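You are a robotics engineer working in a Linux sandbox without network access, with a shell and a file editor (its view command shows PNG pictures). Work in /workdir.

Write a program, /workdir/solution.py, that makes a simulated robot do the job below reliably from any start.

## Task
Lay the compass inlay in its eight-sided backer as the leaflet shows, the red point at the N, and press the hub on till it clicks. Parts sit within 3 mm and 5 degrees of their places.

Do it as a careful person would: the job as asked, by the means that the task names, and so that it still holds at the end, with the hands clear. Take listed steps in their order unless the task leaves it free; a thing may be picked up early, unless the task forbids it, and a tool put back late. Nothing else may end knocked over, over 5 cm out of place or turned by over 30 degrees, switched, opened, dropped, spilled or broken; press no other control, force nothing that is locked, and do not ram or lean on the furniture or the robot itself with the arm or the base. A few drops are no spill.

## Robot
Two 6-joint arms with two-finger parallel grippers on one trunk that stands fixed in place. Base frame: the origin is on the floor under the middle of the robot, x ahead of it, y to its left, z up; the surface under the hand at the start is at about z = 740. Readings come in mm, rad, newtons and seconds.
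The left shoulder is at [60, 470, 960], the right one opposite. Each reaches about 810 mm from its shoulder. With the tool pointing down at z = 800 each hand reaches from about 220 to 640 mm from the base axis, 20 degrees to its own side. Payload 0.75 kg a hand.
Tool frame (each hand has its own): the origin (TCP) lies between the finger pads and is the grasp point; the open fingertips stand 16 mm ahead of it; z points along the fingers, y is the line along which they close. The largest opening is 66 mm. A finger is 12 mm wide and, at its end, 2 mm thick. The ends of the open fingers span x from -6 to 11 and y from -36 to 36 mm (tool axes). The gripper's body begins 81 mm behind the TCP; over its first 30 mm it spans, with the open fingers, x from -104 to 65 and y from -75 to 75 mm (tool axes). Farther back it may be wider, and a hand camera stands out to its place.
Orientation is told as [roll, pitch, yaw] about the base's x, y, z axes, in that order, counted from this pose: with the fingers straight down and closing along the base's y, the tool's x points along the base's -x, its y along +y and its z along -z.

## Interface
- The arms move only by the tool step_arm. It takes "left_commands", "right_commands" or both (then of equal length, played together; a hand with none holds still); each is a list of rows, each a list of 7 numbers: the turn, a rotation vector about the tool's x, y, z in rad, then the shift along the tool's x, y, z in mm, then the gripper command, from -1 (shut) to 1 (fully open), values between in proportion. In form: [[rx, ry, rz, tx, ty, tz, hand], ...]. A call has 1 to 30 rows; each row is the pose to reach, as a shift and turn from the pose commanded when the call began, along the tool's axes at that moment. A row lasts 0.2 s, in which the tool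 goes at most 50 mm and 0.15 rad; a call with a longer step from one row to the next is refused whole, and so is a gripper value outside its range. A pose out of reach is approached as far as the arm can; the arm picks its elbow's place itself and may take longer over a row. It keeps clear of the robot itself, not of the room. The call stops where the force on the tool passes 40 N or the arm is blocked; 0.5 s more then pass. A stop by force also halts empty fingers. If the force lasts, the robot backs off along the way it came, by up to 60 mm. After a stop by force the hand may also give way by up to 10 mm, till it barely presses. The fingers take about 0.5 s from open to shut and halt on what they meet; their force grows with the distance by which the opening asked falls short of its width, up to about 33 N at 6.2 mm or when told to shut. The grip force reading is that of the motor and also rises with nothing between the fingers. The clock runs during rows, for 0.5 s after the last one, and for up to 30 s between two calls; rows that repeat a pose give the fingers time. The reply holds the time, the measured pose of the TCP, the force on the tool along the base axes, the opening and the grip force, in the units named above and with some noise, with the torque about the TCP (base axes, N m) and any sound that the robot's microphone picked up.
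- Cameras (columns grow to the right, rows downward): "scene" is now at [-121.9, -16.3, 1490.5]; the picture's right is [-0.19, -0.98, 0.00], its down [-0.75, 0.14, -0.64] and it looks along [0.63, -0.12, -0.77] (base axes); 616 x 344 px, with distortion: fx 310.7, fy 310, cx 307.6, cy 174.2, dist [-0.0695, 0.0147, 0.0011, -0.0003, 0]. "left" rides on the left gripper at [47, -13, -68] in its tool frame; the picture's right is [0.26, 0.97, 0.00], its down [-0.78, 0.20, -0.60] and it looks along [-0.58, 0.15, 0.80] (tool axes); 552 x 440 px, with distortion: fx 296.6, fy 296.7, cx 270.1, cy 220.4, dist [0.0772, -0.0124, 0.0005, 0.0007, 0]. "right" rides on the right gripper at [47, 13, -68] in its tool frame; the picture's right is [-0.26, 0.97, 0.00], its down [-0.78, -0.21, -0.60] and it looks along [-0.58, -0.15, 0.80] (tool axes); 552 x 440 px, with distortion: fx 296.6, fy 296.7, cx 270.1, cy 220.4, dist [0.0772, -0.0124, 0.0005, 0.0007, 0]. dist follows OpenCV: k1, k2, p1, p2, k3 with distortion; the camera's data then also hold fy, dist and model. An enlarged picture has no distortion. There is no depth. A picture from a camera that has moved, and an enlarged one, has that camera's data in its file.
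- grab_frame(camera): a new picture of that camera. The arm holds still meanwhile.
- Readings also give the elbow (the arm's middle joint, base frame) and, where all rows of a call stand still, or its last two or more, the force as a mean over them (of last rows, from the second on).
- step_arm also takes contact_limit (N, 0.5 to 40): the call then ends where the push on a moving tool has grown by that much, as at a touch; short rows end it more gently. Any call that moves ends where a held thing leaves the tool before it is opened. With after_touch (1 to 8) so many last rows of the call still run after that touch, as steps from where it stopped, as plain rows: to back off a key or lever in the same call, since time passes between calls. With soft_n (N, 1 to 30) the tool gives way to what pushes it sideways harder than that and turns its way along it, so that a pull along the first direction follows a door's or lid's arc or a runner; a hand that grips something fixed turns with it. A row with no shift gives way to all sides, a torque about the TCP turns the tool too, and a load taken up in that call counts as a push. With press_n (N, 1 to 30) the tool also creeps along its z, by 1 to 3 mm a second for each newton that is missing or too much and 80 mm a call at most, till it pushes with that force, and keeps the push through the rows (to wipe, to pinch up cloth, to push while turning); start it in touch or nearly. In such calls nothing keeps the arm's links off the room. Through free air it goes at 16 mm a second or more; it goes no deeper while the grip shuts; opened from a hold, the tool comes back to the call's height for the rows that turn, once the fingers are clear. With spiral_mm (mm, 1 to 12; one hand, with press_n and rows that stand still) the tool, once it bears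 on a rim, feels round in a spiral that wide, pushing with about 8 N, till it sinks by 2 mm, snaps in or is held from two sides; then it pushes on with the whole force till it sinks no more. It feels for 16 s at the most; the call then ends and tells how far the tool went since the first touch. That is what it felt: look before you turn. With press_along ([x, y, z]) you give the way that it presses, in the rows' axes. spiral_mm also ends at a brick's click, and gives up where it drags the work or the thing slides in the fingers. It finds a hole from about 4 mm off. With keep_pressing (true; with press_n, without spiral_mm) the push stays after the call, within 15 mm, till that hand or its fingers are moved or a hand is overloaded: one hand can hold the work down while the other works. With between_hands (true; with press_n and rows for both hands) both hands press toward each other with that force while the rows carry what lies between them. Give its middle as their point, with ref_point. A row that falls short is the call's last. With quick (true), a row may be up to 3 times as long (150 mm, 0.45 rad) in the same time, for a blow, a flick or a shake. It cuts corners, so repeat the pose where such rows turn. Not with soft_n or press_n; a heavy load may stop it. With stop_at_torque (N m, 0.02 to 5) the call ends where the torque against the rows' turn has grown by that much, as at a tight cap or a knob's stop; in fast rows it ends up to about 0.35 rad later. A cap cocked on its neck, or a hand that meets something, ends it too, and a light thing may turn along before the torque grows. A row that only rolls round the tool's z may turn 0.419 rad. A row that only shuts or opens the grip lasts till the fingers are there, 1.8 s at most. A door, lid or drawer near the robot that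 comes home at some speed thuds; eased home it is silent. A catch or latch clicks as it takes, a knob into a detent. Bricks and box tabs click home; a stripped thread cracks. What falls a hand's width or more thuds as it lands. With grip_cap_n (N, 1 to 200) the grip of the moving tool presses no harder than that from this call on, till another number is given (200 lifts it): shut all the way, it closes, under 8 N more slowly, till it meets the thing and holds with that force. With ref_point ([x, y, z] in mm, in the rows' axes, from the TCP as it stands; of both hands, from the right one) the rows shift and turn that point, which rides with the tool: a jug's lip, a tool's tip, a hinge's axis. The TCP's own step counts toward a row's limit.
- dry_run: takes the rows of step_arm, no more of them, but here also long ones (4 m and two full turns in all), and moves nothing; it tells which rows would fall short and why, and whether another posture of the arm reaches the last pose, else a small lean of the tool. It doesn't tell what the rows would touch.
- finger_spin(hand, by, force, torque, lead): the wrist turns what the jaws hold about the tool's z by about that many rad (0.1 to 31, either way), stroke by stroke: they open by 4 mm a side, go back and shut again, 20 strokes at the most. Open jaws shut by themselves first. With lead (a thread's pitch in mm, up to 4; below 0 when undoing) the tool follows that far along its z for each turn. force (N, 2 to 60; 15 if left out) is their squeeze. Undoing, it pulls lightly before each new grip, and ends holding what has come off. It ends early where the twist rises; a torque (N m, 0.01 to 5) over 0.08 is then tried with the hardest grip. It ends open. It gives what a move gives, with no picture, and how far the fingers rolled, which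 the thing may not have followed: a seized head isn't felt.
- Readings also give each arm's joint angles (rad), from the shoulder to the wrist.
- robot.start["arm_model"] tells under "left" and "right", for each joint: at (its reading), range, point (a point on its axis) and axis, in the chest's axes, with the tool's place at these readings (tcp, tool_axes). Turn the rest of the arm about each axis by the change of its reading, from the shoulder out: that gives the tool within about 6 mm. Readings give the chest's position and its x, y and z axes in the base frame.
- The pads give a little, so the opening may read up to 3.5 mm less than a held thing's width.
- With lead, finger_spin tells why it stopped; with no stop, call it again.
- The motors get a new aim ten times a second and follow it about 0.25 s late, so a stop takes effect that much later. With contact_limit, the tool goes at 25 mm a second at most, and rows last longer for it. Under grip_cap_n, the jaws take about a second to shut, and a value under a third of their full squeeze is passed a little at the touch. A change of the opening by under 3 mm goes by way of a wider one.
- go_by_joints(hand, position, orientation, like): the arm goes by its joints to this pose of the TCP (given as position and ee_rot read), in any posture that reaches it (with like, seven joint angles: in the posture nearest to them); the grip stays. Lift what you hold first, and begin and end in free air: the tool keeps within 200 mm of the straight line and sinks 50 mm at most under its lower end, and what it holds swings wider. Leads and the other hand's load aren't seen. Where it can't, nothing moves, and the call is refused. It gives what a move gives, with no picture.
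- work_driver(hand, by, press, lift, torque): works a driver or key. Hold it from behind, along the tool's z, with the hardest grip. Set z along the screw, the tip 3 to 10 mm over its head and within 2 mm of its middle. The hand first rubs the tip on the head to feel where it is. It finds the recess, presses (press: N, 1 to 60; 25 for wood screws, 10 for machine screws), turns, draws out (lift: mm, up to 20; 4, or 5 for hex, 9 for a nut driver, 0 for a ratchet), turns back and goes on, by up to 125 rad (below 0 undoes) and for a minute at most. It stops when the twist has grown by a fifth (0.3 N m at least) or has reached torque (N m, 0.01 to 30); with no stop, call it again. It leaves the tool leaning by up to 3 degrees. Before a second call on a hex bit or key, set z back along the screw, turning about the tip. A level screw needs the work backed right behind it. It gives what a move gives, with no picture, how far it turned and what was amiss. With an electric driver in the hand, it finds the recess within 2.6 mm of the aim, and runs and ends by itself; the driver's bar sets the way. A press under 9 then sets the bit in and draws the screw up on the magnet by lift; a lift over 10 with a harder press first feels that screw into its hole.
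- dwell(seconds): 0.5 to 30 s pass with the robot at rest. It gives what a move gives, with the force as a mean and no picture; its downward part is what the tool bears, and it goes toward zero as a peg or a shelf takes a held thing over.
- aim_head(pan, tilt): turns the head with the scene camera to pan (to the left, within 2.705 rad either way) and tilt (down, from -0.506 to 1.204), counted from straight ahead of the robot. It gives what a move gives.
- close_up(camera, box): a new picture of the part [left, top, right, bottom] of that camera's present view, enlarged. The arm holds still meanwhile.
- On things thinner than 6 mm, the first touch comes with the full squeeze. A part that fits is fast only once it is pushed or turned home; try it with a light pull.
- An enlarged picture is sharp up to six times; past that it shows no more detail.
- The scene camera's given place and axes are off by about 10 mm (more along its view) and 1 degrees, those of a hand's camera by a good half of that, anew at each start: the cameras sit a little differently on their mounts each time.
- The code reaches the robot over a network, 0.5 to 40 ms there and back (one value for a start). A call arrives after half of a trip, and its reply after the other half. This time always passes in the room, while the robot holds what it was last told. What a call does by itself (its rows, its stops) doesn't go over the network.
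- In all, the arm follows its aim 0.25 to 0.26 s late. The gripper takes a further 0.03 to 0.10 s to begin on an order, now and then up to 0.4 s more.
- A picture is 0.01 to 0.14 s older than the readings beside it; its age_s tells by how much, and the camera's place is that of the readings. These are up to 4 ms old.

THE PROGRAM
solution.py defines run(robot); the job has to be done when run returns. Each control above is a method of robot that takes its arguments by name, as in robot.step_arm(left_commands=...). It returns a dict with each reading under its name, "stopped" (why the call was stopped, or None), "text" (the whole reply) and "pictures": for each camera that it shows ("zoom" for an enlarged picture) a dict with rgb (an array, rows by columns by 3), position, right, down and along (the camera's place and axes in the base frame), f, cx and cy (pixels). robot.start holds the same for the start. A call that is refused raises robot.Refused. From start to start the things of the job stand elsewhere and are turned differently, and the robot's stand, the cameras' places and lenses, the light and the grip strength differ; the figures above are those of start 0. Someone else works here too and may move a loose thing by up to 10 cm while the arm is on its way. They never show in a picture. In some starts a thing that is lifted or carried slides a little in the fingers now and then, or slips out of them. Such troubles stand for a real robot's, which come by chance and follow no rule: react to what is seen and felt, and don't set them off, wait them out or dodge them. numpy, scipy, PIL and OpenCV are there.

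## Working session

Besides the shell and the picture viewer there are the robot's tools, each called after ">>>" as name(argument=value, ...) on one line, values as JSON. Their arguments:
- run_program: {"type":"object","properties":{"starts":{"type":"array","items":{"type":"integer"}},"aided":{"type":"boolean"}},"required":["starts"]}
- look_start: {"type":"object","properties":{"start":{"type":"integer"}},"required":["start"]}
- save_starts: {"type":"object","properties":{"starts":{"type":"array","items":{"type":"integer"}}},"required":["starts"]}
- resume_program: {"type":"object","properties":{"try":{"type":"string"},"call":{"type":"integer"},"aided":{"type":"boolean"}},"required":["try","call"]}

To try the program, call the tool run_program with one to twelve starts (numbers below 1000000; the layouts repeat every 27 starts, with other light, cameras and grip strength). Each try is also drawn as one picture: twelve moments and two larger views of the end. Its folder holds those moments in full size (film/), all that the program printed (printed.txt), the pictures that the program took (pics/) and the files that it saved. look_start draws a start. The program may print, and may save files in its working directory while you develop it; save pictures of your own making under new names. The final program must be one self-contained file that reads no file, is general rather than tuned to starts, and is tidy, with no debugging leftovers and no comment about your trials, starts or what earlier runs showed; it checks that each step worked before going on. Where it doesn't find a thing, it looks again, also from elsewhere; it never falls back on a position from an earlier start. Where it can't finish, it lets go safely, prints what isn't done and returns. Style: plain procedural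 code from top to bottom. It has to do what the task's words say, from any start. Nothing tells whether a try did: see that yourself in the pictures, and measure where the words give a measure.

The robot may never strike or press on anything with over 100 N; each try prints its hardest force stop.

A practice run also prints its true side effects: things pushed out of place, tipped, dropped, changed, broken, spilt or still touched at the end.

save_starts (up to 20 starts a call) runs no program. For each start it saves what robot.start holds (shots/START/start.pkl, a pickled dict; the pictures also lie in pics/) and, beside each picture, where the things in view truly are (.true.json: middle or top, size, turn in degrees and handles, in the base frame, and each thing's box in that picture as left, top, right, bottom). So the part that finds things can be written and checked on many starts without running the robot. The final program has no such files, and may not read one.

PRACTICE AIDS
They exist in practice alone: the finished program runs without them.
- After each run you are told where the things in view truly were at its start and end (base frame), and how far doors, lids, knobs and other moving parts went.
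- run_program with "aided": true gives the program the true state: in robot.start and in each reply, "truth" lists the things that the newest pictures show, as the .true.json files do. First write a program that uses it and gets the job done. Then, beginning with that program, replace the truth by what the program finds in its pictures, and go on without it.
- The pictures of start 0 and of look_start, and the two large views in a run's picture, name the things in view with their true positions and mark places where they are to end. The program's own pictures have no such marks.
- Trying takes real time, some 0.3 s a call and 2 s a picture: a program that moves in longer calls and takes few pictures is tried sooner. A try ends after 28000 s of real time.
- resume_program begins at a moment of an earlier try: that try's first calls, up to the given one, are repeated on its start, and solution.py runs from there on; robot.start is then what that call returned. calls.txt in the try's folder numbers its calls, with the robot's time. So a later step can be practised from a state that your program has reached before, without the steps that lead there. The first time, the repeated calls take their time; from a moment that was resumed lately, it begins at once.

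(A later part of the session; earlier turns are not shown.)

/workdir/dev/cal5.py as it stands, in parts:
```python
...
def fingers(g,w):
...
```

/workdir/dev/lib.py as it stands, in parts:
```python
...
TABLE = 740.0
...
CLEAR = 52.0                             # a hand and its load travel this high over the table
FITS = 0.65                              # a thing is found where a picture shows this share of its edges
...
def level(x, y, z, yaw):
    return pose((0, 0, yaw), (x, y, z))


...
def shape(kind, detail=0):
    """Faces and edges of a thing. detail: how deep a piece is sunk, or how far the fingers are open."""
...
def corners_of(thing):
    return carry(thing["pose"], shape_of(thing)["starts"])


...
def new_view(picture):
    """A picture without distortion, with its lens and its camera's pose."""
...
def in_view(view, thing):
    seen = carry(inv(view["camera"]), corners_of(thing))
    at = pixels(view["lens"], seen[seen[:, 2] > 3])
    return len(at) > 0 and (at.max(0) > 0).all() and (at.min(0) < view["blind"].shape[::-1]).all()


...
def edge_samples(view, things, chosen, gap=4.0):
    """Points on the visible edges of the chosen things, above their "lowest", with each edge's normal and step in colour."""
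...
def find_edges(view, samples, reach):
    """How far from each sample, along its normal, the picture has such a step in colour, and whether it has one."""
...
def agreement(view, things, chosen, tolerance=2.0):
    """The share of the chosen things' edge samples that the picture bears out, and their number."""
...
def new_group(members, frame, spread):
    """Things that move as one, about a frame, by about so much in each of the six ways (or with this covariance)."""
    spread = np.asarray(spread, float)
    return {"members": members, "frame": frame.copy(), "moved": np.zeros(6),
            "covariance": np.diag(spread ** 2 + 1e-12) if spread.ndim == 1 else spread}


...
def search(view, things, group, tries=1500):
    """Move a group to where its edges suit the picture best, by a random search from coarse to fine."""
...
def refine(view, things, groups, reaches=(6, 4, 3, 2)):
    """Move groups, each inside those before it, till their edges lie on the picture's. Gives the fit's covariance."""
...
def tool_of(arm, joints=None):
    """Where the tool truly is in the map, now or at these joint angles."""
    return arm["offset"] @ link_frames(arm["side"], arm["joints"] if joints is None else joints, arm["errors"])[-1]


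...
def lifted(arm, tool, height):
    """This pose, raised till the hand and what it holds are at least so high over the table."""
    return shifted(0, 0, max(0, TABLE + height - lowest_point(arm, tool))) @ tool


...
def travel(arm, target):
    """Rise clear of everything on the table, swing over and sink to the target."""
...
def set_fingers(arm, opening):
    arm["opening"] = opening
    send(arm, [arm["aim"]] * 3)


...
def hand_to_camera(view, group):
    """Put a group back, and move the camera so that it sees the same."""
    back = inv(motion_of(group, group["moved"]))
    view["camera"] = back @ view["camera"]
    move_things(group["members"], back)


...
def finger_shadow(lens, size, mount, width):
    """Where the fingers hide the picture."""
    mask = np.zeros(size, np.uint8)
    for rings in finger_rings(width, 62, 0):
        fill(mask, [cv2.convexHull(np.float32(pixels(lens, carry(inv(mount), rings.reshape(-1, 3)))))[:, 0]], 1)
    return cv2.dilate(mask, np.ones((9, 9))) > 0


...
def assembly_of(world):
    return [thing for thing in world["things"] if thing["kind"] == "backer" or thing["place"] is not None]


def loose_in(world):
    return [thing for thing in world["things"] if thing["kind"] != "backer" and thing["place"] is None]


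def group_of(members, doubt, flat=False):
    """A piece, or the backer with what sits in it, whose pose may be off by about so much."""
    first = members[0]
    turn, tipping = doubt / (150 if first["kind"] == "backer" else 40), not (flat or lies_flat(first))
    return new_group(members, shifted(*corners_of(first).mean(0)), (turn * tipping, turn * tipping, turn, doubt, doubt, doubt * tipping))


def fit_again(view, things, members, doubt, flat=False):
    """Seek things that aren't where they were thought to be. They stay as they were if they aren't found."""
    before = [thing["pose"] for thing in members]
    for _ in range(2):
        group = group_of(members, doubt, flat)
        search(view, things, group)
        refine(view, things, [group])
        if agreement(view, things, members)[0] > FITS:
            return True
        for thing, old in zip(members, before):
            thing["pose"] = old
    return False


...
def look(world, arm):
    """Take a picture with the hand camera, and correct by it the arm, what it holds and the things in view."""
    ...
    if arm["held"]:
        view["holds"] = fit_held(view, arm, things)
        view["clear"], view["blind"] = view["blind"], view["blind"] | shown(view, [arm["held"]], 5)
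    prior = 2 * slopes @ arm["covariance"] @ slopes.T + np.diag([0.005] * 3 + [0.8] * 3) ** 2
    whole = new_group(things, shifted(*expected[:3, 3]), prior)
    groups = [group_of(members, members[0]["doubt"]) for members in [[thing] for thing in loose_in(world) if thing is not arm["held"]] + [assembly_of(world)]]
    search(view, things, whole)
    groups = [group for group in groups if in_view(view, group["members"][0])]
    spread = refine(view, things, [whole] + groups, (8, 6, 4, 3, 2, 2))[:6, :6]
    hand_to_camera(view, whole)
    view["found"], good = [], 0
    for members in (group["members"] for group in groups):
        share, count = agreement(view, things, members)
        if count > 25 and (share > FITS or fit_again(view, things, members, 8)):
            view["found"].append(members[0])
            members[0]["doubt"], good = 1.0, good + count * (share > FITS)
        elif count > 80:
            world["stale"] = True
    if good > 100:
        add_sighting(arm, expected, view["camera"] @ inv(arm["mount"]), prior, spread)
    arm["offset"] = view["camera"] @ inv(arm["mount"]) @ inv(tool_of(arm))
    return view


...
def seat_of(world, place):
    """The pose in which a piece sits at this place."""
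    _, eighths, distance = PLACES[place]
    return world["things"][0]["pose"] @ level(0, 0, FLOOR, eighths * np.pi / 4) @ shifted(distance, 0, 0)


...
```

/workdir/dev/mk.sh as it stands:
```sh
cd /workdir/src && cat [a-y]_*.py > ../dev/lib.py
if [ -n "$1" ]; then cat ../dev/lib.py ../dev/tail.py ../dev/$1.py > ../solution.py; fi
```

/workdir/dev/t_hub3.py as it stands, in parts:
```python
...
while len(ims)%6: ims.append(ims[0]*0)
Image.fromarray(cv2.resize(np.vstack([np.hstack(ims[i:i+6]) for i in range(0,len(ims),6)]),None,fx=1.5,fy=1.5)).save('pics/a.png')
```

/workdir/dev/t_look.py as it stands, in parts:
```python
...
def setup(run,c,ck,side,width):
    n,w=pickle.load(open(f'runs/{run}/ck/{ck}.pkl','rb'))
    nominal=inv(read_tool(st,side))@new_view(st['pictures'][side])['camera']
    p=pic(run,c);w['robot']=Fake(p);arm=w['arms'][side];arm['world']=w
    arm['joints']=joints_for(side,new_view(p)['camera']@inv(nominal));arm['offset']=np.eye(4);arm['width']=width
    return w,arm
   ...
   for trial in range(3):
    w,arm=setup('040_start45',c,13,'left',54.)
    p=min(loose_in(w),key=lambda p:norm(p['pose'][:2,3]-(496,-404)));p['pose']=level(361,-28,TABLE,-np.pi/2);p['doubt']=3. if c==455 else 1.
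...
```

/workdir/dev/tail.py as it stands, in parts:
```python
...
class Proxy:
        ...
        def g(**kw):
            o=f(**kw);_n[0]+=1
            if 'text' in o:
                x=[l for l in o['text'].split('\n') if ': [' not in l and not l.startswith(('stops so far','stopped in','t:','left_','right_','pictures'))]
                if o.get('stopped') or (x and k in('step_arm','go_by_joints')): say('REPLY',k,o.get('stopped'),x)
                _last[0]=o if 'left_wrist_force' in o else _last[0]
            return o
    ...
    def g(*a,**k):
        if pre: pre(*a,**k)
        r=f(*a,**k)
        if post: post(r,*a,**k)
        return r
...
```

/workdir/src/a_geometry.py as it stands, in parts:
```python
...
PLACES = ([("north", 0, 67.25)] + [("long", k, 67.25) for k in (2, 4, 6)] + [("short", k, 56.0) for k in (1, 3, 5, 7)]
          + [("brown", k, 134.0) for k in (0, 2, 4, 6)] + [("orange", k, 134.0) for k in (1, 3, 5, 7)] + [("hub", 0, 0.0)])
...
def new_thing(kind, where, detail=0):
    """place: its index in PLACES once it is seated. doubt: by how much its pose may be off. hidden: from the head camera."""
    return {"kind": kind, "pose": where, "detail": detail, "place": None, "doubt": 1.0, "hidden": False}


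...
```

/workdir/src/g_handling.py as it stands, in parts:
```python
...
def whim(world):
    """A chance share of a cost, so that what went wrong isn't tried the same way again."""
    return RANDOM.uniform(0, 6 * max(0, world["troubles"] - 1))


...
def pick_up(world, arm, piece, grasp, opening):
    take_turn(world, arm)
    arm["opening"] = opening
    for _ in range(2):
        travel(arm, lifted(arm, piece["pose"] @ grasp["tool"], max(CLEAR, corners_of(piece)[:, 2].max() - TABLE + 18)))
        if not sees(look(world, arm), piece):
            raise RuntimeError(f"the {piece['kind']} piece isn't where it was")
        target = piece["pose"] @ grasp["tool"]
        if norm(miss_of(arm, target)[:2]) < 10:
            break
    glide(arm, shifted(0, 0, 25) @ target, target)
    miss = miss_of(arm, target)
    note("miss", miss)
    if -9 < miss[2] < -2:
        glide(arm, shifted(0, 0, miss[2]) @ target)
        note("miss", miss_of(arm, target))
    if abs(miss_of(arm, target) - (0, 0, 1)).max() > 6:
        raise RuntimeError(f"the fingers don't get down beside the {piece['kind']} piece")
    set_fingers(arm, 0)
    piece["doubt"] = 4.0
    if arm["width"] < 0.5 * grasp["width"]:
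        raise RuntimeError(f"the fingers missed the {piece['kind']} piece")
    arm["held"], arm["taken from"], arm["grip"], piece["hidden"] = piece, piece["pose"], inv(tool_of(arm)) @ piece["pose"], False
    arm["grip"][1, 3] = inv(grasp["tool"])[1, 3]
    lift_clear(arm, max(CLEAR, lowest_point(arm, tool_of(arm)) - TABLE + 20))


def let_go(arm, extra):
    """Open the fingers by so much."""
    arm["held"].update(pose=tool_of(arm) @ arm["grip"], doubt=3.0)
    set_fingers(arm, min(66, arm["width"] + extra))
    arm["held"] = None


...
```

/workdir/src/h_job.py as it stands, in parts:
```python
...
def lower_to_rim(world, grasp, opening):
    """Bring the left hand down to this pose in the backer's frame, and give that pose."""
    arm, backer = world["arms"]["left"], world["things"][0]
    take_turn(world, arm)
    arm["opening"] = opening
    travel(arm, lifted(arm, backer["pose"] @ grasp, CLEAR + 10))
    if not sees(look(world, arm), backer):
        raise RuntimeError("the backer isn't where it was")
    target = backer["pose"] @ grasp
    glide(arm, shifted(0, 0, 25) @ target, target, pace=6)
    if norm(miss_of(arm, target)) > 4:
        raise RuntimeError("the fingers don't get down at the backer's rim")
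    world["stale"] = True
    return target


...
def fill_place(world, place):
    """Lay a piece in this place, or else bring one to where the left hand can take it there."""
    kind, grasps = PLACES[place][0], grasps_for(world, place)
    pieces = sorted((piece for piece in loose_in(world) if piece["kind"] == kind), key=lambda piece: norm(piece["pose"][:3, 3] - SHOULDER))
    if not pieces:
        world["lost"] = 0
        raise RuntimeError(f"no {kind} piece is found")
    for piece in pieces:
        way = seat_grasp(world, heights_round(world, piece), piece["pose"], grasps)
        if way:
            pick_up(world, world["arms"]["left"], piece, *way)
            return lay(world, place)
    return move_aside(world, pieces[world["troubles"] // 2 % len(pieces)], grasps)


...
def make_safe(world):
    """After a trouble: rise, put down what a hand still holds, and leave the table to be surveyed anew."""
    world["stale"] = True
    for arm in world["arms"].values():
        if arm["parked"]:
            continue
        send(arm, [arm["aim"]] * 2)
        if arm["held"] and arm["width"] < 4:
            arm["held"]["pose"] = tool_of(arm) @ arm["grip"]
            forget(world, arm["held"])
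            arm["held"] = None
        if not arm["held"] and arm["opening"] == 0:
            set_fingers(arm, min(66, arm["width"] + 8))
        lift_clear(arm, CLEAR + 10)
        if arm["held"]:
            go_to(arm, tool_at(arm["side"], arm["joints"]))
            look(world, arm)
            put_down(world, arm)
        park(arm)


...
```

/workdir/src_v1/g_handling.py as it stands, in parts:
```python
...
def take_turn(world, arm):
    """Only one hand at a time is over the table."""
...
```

```bash
cd /workdir; cat > dev/t_look2.py <<'E'
from t_look import *
ims=[]
def draw(v,T):
    im=np.clip(v['image'],0,255).astype(np.uint8)[:,:,::-1].copy();im=cv2.resize(im,None,fx=3,fy=3,interpolation=cv2.INTER_CUBIC);im=np.uint8(255*(im/255.)**0.6);sm,_=edge_samples(v,T,T,9);off,ok=find_edges(v,sm,3)
    for x,o in zip(sm['at'],ok&(abs(off)<2)): cv2.circle(im,tuple(np.round(x*3+1).astype(int)),1,(0,255,0) if o else (255,0,255),-1)
    return im[:800,150:1100]
for trial in range(2):
    w,arm=setup('040_start45',472,13,'left',54.)
    p=min(loose_in(w),key=lambda p:norm(p['pose'][:2,3]-(496,-404)));p['pose']=level(361,-28,TABLE,-np.pi/2)
    T0=tool_of(arm);A=assembly_of(w)
    if trial==1:
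        v=new_view(w['robot'].p);v['camera']=T0@arm['mount'];v['blind']|=finger_shadow(v['lens'],v['blind'].shape,arm['mount'],54)
        T=[t for t in loose_in(w)];g=new_group(T,T0,(0.007,0.007,0.007,2,2,2));search(v,T,g);refine(v,T,[g]+[group_of([t],1) for t in T]);hand_to_camera(v,g);print(g['moved'])
    else: v=look(w,arm)
    print(agreement(v,w['things'],[p]),agreement(v,w['things'],A));ims.append(draw(v,w['things']))
cv2.imwrite('pics/a.png',np.hstack(ims))
E
python3 dev/t_look2.py
```

```text
(np.float64(0.5978260869565217), 184) (np.float64(0.8830508474576271), 590)
[-0.    0.01 -0.    0.83  0.17  0.05]
(np.float64(0.9947368421052631), 190) (np.float64(0.6130081300813008), 615)
```

View /workdir/pics/a.png

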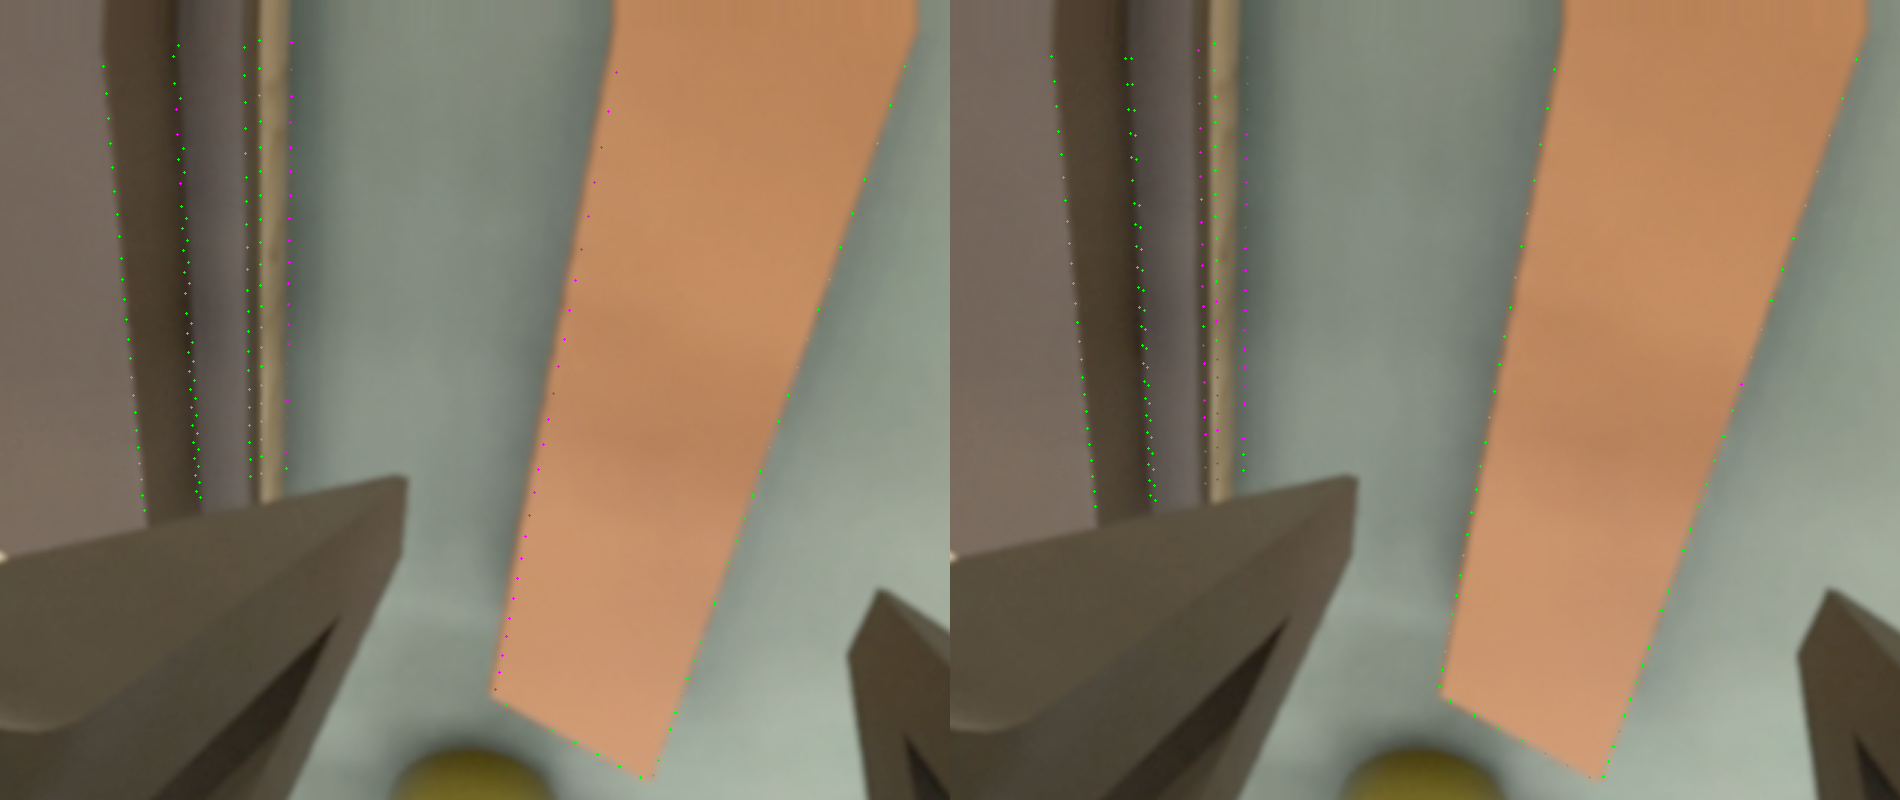

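```bash
cd /workdir; cp dev/lib.py dev/lib_old.py; python3 - <<'E'
import sys;sys.path.insert(0,'dev');from sub import *
sub('e_hand.py',('''    spread = refine(view, things, [whole] + groups, (8, 6, 4, 3, 2, 2))[:6, :6]
''','''    seated = assembly_of(world)[1:]
    plays = [new_group([piece], piece["pose"], (0, 0, 0.006, 0.6, 0.6, 0.2)) for piece in seated if in_view(view, piece)]
    spread = refine(view, things, [whole] + groups + plays, (8, 6, 4, 3, 2, 2))[:6, :6]
'''),('''    if good > 100:
''','''    for piece in seated:
        piece["pose"] = seat_of(world, piece["place"])
    if good > 100:
'''),('''        if agreement(view, things, members)[0] > FITS:
            return True''','''        if agreement(view, things, members, 3)[0] > FITS:
            return True'''))
E
sh dev/mk.sh main0
cat > dev/t_look3.py <<'E'
from t_look import *
import lib_old,time
from multiprocessing import Pool
cv2.setNumThreads(1)
cases=[]
for f in sorted(glob.glob('runs/040_start*/log.txt')):
    run=f.split('/')[1];L=open(f).read().split('\n')
    for i,l in enumerate(L):
        if '== checkpoint' in l and 'pick l' in L[i+1]:
            k=next(x for x in L[i+1:] if ' look ' in x);cases.append((run,int(k.split(']')[0][1:]),int(l.split()[3]),'left',float(L[i+1].split()[-1])))
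        if '== checkpoint' in l and 'look l' in L[i-2]:
            cases.append((run,int(L[i-2].split(']')[0][1:]),int(l.split()[3]),'left',66.))
def one(case):
    out=[]
    for M in(lib_old,lib):
        w,arm=setup(*case);T0=tool_of(arm);t=time.time();B=w['things'][0]['pose'].copy();v=M.look(w,arm)
        out+=[*(tool_of(arm)-T0)[:3,3],len(v['found']),time.time()-t]
    return out
if __name__=='__main__':
    cases=cases[::2];R=np.array(Pool(2).map(one,cases));print(len(R));
    for sel in ([c[4]==66. for c in cases],[c[4]!=66. for c in cases]):
        A=R[np.array(sel)];print(len(A),A.mean(0),'\n',A.std(0),'\n',abs(A).max(0))
E
python3 dev/t_look.py; time python3 dev/t_look3.py
```

```text
455 0 True [-0.4  -0.35 -0.3 ] [0.54 0.26 0.1 ] [361.87 -27.91] (np.float64(1.0), 189) (np.float64(0.5361842105263158), 608) 63
455 1 True [-0.38 -0.53 -0.36] [0.55 0.08 0.12] [362.27 -28.07] (np.float64(1.0), 189) (np.float64(0.5379537953795379), 606) 63
455 2 True [-0.3  -0.09 -0.29] [0.54 0.28 0.04] [361.86 -27.65] (np.float64(1.0), 189) (np.float64(0.5369458128078818), 609) 63
472 0 True [-0.75 -0.28 -0.33] [0.46 0.24 0.12] [361.63 -27.94] (np.float64(1.0), 191) (np.float64(0.5425709515859767), 599) 63
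472 1 True [-0.86 -0.42 -0.42] [0.44 0.14 0.14] [361.73 -28.08] (np.float64(1.0), 190) (np.float64(0.5416666666666666), 600) 63
472 2 True [-0.61 -0.14 -0.29] [0.5  0.29 0.02] [361.63 -27.78] (np.float64(0.9947089947089947), 189) (np.float64(0.54), 600) 63
616 0 True [-0.5  -0.21 -0.23] [0.5  0.33 0.11] [361.48 -27.95] (np.float64(1.0), 191) (np.float64(0.5348837209302325), 602) 63
616 1 True [-0.78 -0.35 -0.36] [0.44 0.12 0.13] [361.69 -28.13] (np.float64(1.0), 190) (np.float64(0.5412541254125413), 606) 63
616 2 True [-0.42 -0.07 -0.2 ] [0.52 0.34 0.02] [361.53 -27.8 ] (np.float64(1.0), 191) (np.float64(0.5333333333333333), 600) 63
96
73 [ 0.08  0.03  0.5   1.89  0.74  0.14 -0.03  0.37  1.9   0.93] 
 [0.25 0.34 0.44 1.49 0.29 0.23 0.26 0.32 1.51 0.24] 
 [0.93 1.12 1.5  6.   1.74 0.7  0.63 1.26 6.   1.75]
23 [ 0.15 -0.07  0.51  2.61  0.62  0.16 -0.08  0.51  2.61  0.73] 
 [0.29 0.28 0.31 1.55 0.17 0.3  0.27 0.29 1.55 0.24] 
 [0.64 0.58 0.9  6.   0.95 0.64 0.58 0.9  6.   1.15]
real	1m19.793s
user	2m35.380s
sys	0m2.675s
```

```bash
cd /workdir; python3 - <<'E'
import sys;sys.path.insert(0,'dev');from sub import *
sub('g_handling.py',('''    for _ in range(2):
        travel(arm, lifted(arm, piece["pose"] @ grasp["tool"], max(CLEAR, corners_of(piece)[:, 2].max() - TABLE + 18)))
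''','''    height = max(CLEAR, corners_of(piece)[:, 2].max() - TABLE + 18) + min(50, 4 * whim(world))
    for _ in range(2):
        travel(arm, lifted(arm, piece["pose"] @ grasp["tool"], height))
'''),('''"""A chance share of a cost, so that''','''"""A chance amount that grows with the troubles, so that'''))
E
sh dev/mk.sh main0
grep -B12 -A3 "TROUBLE.*\(rim\|force on\|missed\)" runs/040_start4[23]/log.txt runs/040_start60/log.txt | cut -d/ -f3- | cut -c9-200 | grep -v "route\|held \["
```

```text
[572]   look l found 2  off [ 0.  -0.9 -0.2] [-0.4 -0.6  0.9]
[573]   miss [-0.3 -1.1  2.2]
[575]   w 31.1 of 31.8
[578]   look l found 1  off [-0.1  0.   0. ] [0.4 0.3 0.2] held True w 31.1 chg [-0.6 -0.1  0.   0.   0.6  0.6]
[579]   over [-0.2 -6.4  0.1  5.2  0.7  9.3] F [0.5, -1.2, 0.3]
[580]   in [-0.2 -0.2  0.2 -1.   1.7  1.3] F [-7.8, 11.7, 20.4]
[582]   look l found 1  off [-0.3 -0.  -0. ] [ 0.1  0.1 -0. ] held True w 31.1 chg [ 1.6 -0.1 -0.2  0.   1.5  0.4]
[583]   over [-0.6 -6.5 -0.1  5.3 -1.1  6.9] F [0.1, -1.1, 1.2]
[584]   in [ 0.  -0.2 -0.  -0.2  2.6 -0.4] F [-3.4, 5.0, 13.2]
[585] REPLY step_arm stopped in row 1 (left hand): the force on the tool passed its limit at 40 N (the readings are from after the stop); the commanded pose is now the measured one []
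[585] !! TROUBLE RuntimeError('stopped in row 1 (left hand): the force on the tool passed its limit at 40 N (the readings are from after the stop); the commanded pose is now the measured one')
[589]   look l found 1 stale off [0.2 0.2 0.1] [0.1 0.1 0.5] held False w 37.6 chg [-0. -0. -0.  0.  0.  0.]
[589]   put [278.   0.] -180.0 0.0

[566]   w 36.7 of 37.4
[568]   look l found 1  off [-0.  -0.2 -0.1] [-0.  -0.1 -0.3] held True w 36.7 chg [-0.   0.1 -0.  -0.7  0.2 -0.3]
[569]   over [ 0.2 -0.  -0.2 -1.   1.3 13.6] F [-1.0, -0.4, 1.2]
[570]   in [ 0.   0.   0.1 -0.4  0.5  1.7] F [-1.7, 1.9, 0.9]
[571] REPLY step_arm None ['heard: snap']
[571]   in [ 0.  -0.1  0.   0.6  0.2 -1.2] F [-5.7, 4.3, 11.6]
[575]   look l found 1  off [-0.1  0.   0. ] [-0.  -0.  -0.3]
[575]   check 0.11 -0.3 [-0.1  0. ] [  0.8 129. ]
[575] == checkpoint 17 1036s
[586] survey 18 backer [390 183   0  -1] missing [] strays [] 1043s
[589]   look l found 1  off [-0.1  0.2 -0. ] [-0.1  0.3  0.1]
[590] !! TROUBLE RuntimeError("the fingers don't get down at the backer's rim")
[603] survey 18 backer [390 183   0  -1] missing [] strays [] 1056s
[606]   look l found 1  off [0.  0.1 0. ] [-0.1  0.3  0.3]
[608]   F [-10.6, 10.3, 10.5] [0.6, -0.3, 0.3]

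[128]   w 29.0 of 29.1
[130]   look l found 1  off [-0.1  0.1  0. ] [ 0.1 -0.1 -0.5] held True w 29.0 chg [0.1 0.1 0.4 0.1 0.1 0. ]
[131]   over [ 0.1  6.   0.1 -7.3  0.2 13.5] F [0.2, -1.7, 1.5]
[132]   in [ 0.1  0.1 -0.1  0.9 -0.4 -0.9] F [1.2, -0.8, 2.6]
[136]   look l found 3  off [-0.1 -0.1  0.1] [-0.1  0.2 -0.3]
[136]   check -0.17 -0.58 [0.6 0. ] [  1. 355.]
[136] == checkpoint 1 282s
[136] pick l long [621 540   0   3] lean [ 0. 12.] at [-8.   0.   8.2] open 51.0
[138]   look l found 1  off [-0. -0.  0.] [-0.  -0.1  0.2]
[139]   miss [ 0.2 -0.7 -1.1]
[140] !! TROUBLE RuntimeError('the fingers missed the long piece')
[155] survey 18 backer [390 187   0   1] missing [] strays [] 318s
[155] pick l long [538 536   0   6] lean [ -0. -18.] at [-8.   0.  10.5] open 46.0
```

```bash
cd /workdir; sed -n '/^\[585\]/,$p' runs/040_start42/log.txt | grep -v "route\|held \[" | head -40 | cut -c1-170; python3 -c "
import cv2,numpy as np
d='runs/040_start42/dbg/'
import glob
f=sorted(glob.glob(d+'*'));f=[x for x in f if 578<=int(x[len(d):len(d)+4])<=612];print(f)
ims=[cv2.imread(x) for x in f];ims=[cv2.resize(b,(int(b.shape[1]*400/b.shape[0]),400)) for b in ims]
cv2.imwrite('pics/a.png',np.hstack(ims[:4]))"
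```

```text
[585] REPLY step_arm stopped in row 1 (left hand): the force on the tool passed its limit at 40 N (the readings are from after the stop); the commanded pose is now the me
[585] !! TROUBLE RuntimeError('stopped in row 1 (left hand): the force on the tool passed its limit at 40 N (the readings are from after the stop); the commanded pose is 
[589]   look l found 1 stale off [0.2 0.2 0.1] [0.1 0.1 0.5] held False w 37.6 chg [-0. -0. -0.  0.  0.  0.]
[589]   put [278.   0.] -180.0 0.0
[591]   miss [ 1.1 -0.7  2. ]
[604] survey 18 backer [401 202   0  -2] missing [] strays [('orange', 0, array([302, 111,  19, 134]), 5)] 1070s
[604] pick l orange [ 302  111   19 -136] lean [-1.9 -4.3] at [0.  0.  9.6] open 54.0
[607]   look l found 2  off [ 0. -0. -0.] [-0.  -0.1  0.5]
[608]   miss [-0.2 -0.4  0.1]
[610]   w 32.0 of 31.8
[611]   look l found 1  off [ 0.2  0.  -0.1] [ 0.1 -0.  -0.2] held True w 32.0 chg [ 0.2  0.1  0.2 -0.4  5.8 -1.7]
[611]   put [292. -14.] -180.0 0.0
[615]   miss [-0.5  0.4 -2.3]
[617] pick l orange [292 -14   0 180] lean [-0.  0.] at [ 0.   0.  11.6] open 54.0
[620]   look l found 1  off [ 0.  -0.   0.1] [ 0.   0.3 -0.5]
[621]   miss [-0.7 -0.6 -0.3]
[623]   w 30.9 of 31.8
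[625]   look l found 1  off [-0.3  0.1 -0.1] [-0.  -0.4  0.4] held True w 30.9 chg [-0.4 -0.   0.   0.1  0.5 -0.6]
[626]   over [-0.  -6.2  0.1  7.  -0.2  9.9] F [0.8, -0.7, 1.2]
[627]   in [ 0.1 -0.1 -0.3 -0.3  1.3  0.1] F [-2.9, 7.2, 11.3]
[631]   look l found 1  off [0.  0.1 0. ] [-0.1 -0.3  0.7]
[631]   check 1.31 0.69 [0.  1.1] [  0.8 320. ]
[631] == checkpoint 15 1123s
[631] pick r orange [ 646 -409    0   77] lean [-0. -0.] at [0.  0.  9.6] open 54.0
[636]   look r found 1  off [-0.  -0.1  0. ] [ 0.1 -0.1 -0.5]
[637]   miss [ 4.  -0.6  3.3]
[639]   w 31.2 of 31.8
[640]   look r found 0  off [-0.  0.  0.] [ 0.  0. -0.] held True w 31.2 chg [-0.2 -0.1  0.1  0.1 -0.8 -0.7]
[640]   put [320.   0.] 67.5 0.0
[642]   miss [ 1.3 -1.3 -3.8]
[644] pick l orange [319   1   0  67] lean [ 0. -0.] at [ 0.   0.  11.6] open 54.0
[649]   look l found 2  off [0.1 0.  0. ] [-0.  -0.1  0.4]
[650]   miss [ 0.2 -0.5  0.9]
[652]   w 31.5 of 31.8
[654]   look l found 1  off [-0.  -0.1 -0.1] [0.2 0.1 0.5] held True w 31.5 chg [ 0.3 -0.   0.1  0.  -1.  -0.3]
[655]   over [-0.2 -6.5 -0.1  6.3 -0.1 10.7] F [0.0, -0.9, 0.7]
[656]   in [ 0.1 -0.2  0.1  0.5  0.1  0.1] F [-6.2, 5.6, 5.9]
[660]   look l found 1  off [-0.2 -0.2  0. ] [-0.1  0.   0.4]
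[660]   check 0.12 -0.14 [-0.   0.3] [  1. 285.]
[660] == checkpoint 16 1170s
['runs/040_start42/dbg/0578.jpg', 'runs/040_start42/dbg/0582.jpg', 'runs/040_start42/dbg/0589.jpg', 'runs/040_start42/dbg/0604_s.jpg', 'runs/040_start42/dbg/0607.jpg', 'runs/040_start42/dbg/0611.jpg']
```

View /workdir/pics/a.png

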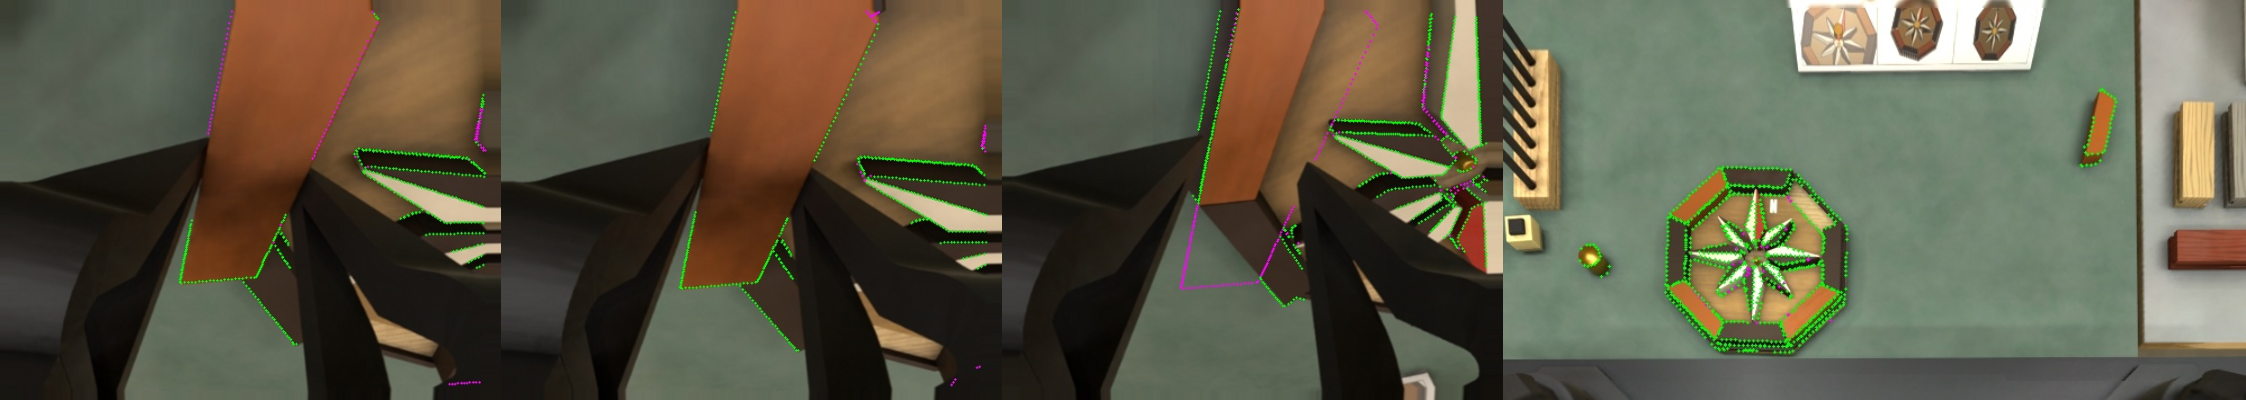

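```bash
cd /workdir; python3 - <<'E'
import sys;sys.path.insert(0,'dev');from sub import *
sub('g_handling.py',('''    set_fingers(arm, min(66, arm["width"] + extra))
    arm["held"] = None
''','''    arm["held"] = None
    set_fingers(arm, min(66, arm["width"] + extra))
'''),('''    take_turn(world, arm)
    arm["opening"] = opening
    height =''','''    take_turn(world, arm)
    arm["opening"] = opening
    piece["misses"] += 1
    height ='''),('''    arm["held"], arm["taken from"], arm["grip"], piece["hidden"] = piece, piece["pose"], inv(tool_of(arm)) @ piece["pose"], False
''','''    piece.update(hidden=False, misses=0)
    arm["held"], arm["taken from"], arm["grip"] = piece, piece["pose"], inv(tool_of(arm)) @ piece["pose"]
'''))
sub('a_geometry.py',('''    """place: its index in PLACES once it is seated. doubt: by how much its pose may be off. hidden: from the head camera."""
    return {"kind": kind, "pose": where, "detail": detail, "place": None, "doubt": 1.0, "hidden": False}''','''    """A thing of the kit, or the fingers.

    place: its index in PLACES once it is seated. doubt: by how much its pose may be off.
    hidden: from the head camera. misses: how often in a row a hand has failed to get hold of it.
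    """
    return {"kind": kind, "pose": where, "detail": detail, "place": None, "doubt": 1.0, "hidden": False, "misses": 0}'''))
sub('h_job.py',('''        if way:
            pick_up(world, world["arms"]["left"], piece, *way)''','''        if way and piece["misses"] < 2:
            pick_up(world, world["arms"]["left"], piece, *way)'''))
E
sh dev/mk.sh main0
```

```text
(no output)
```

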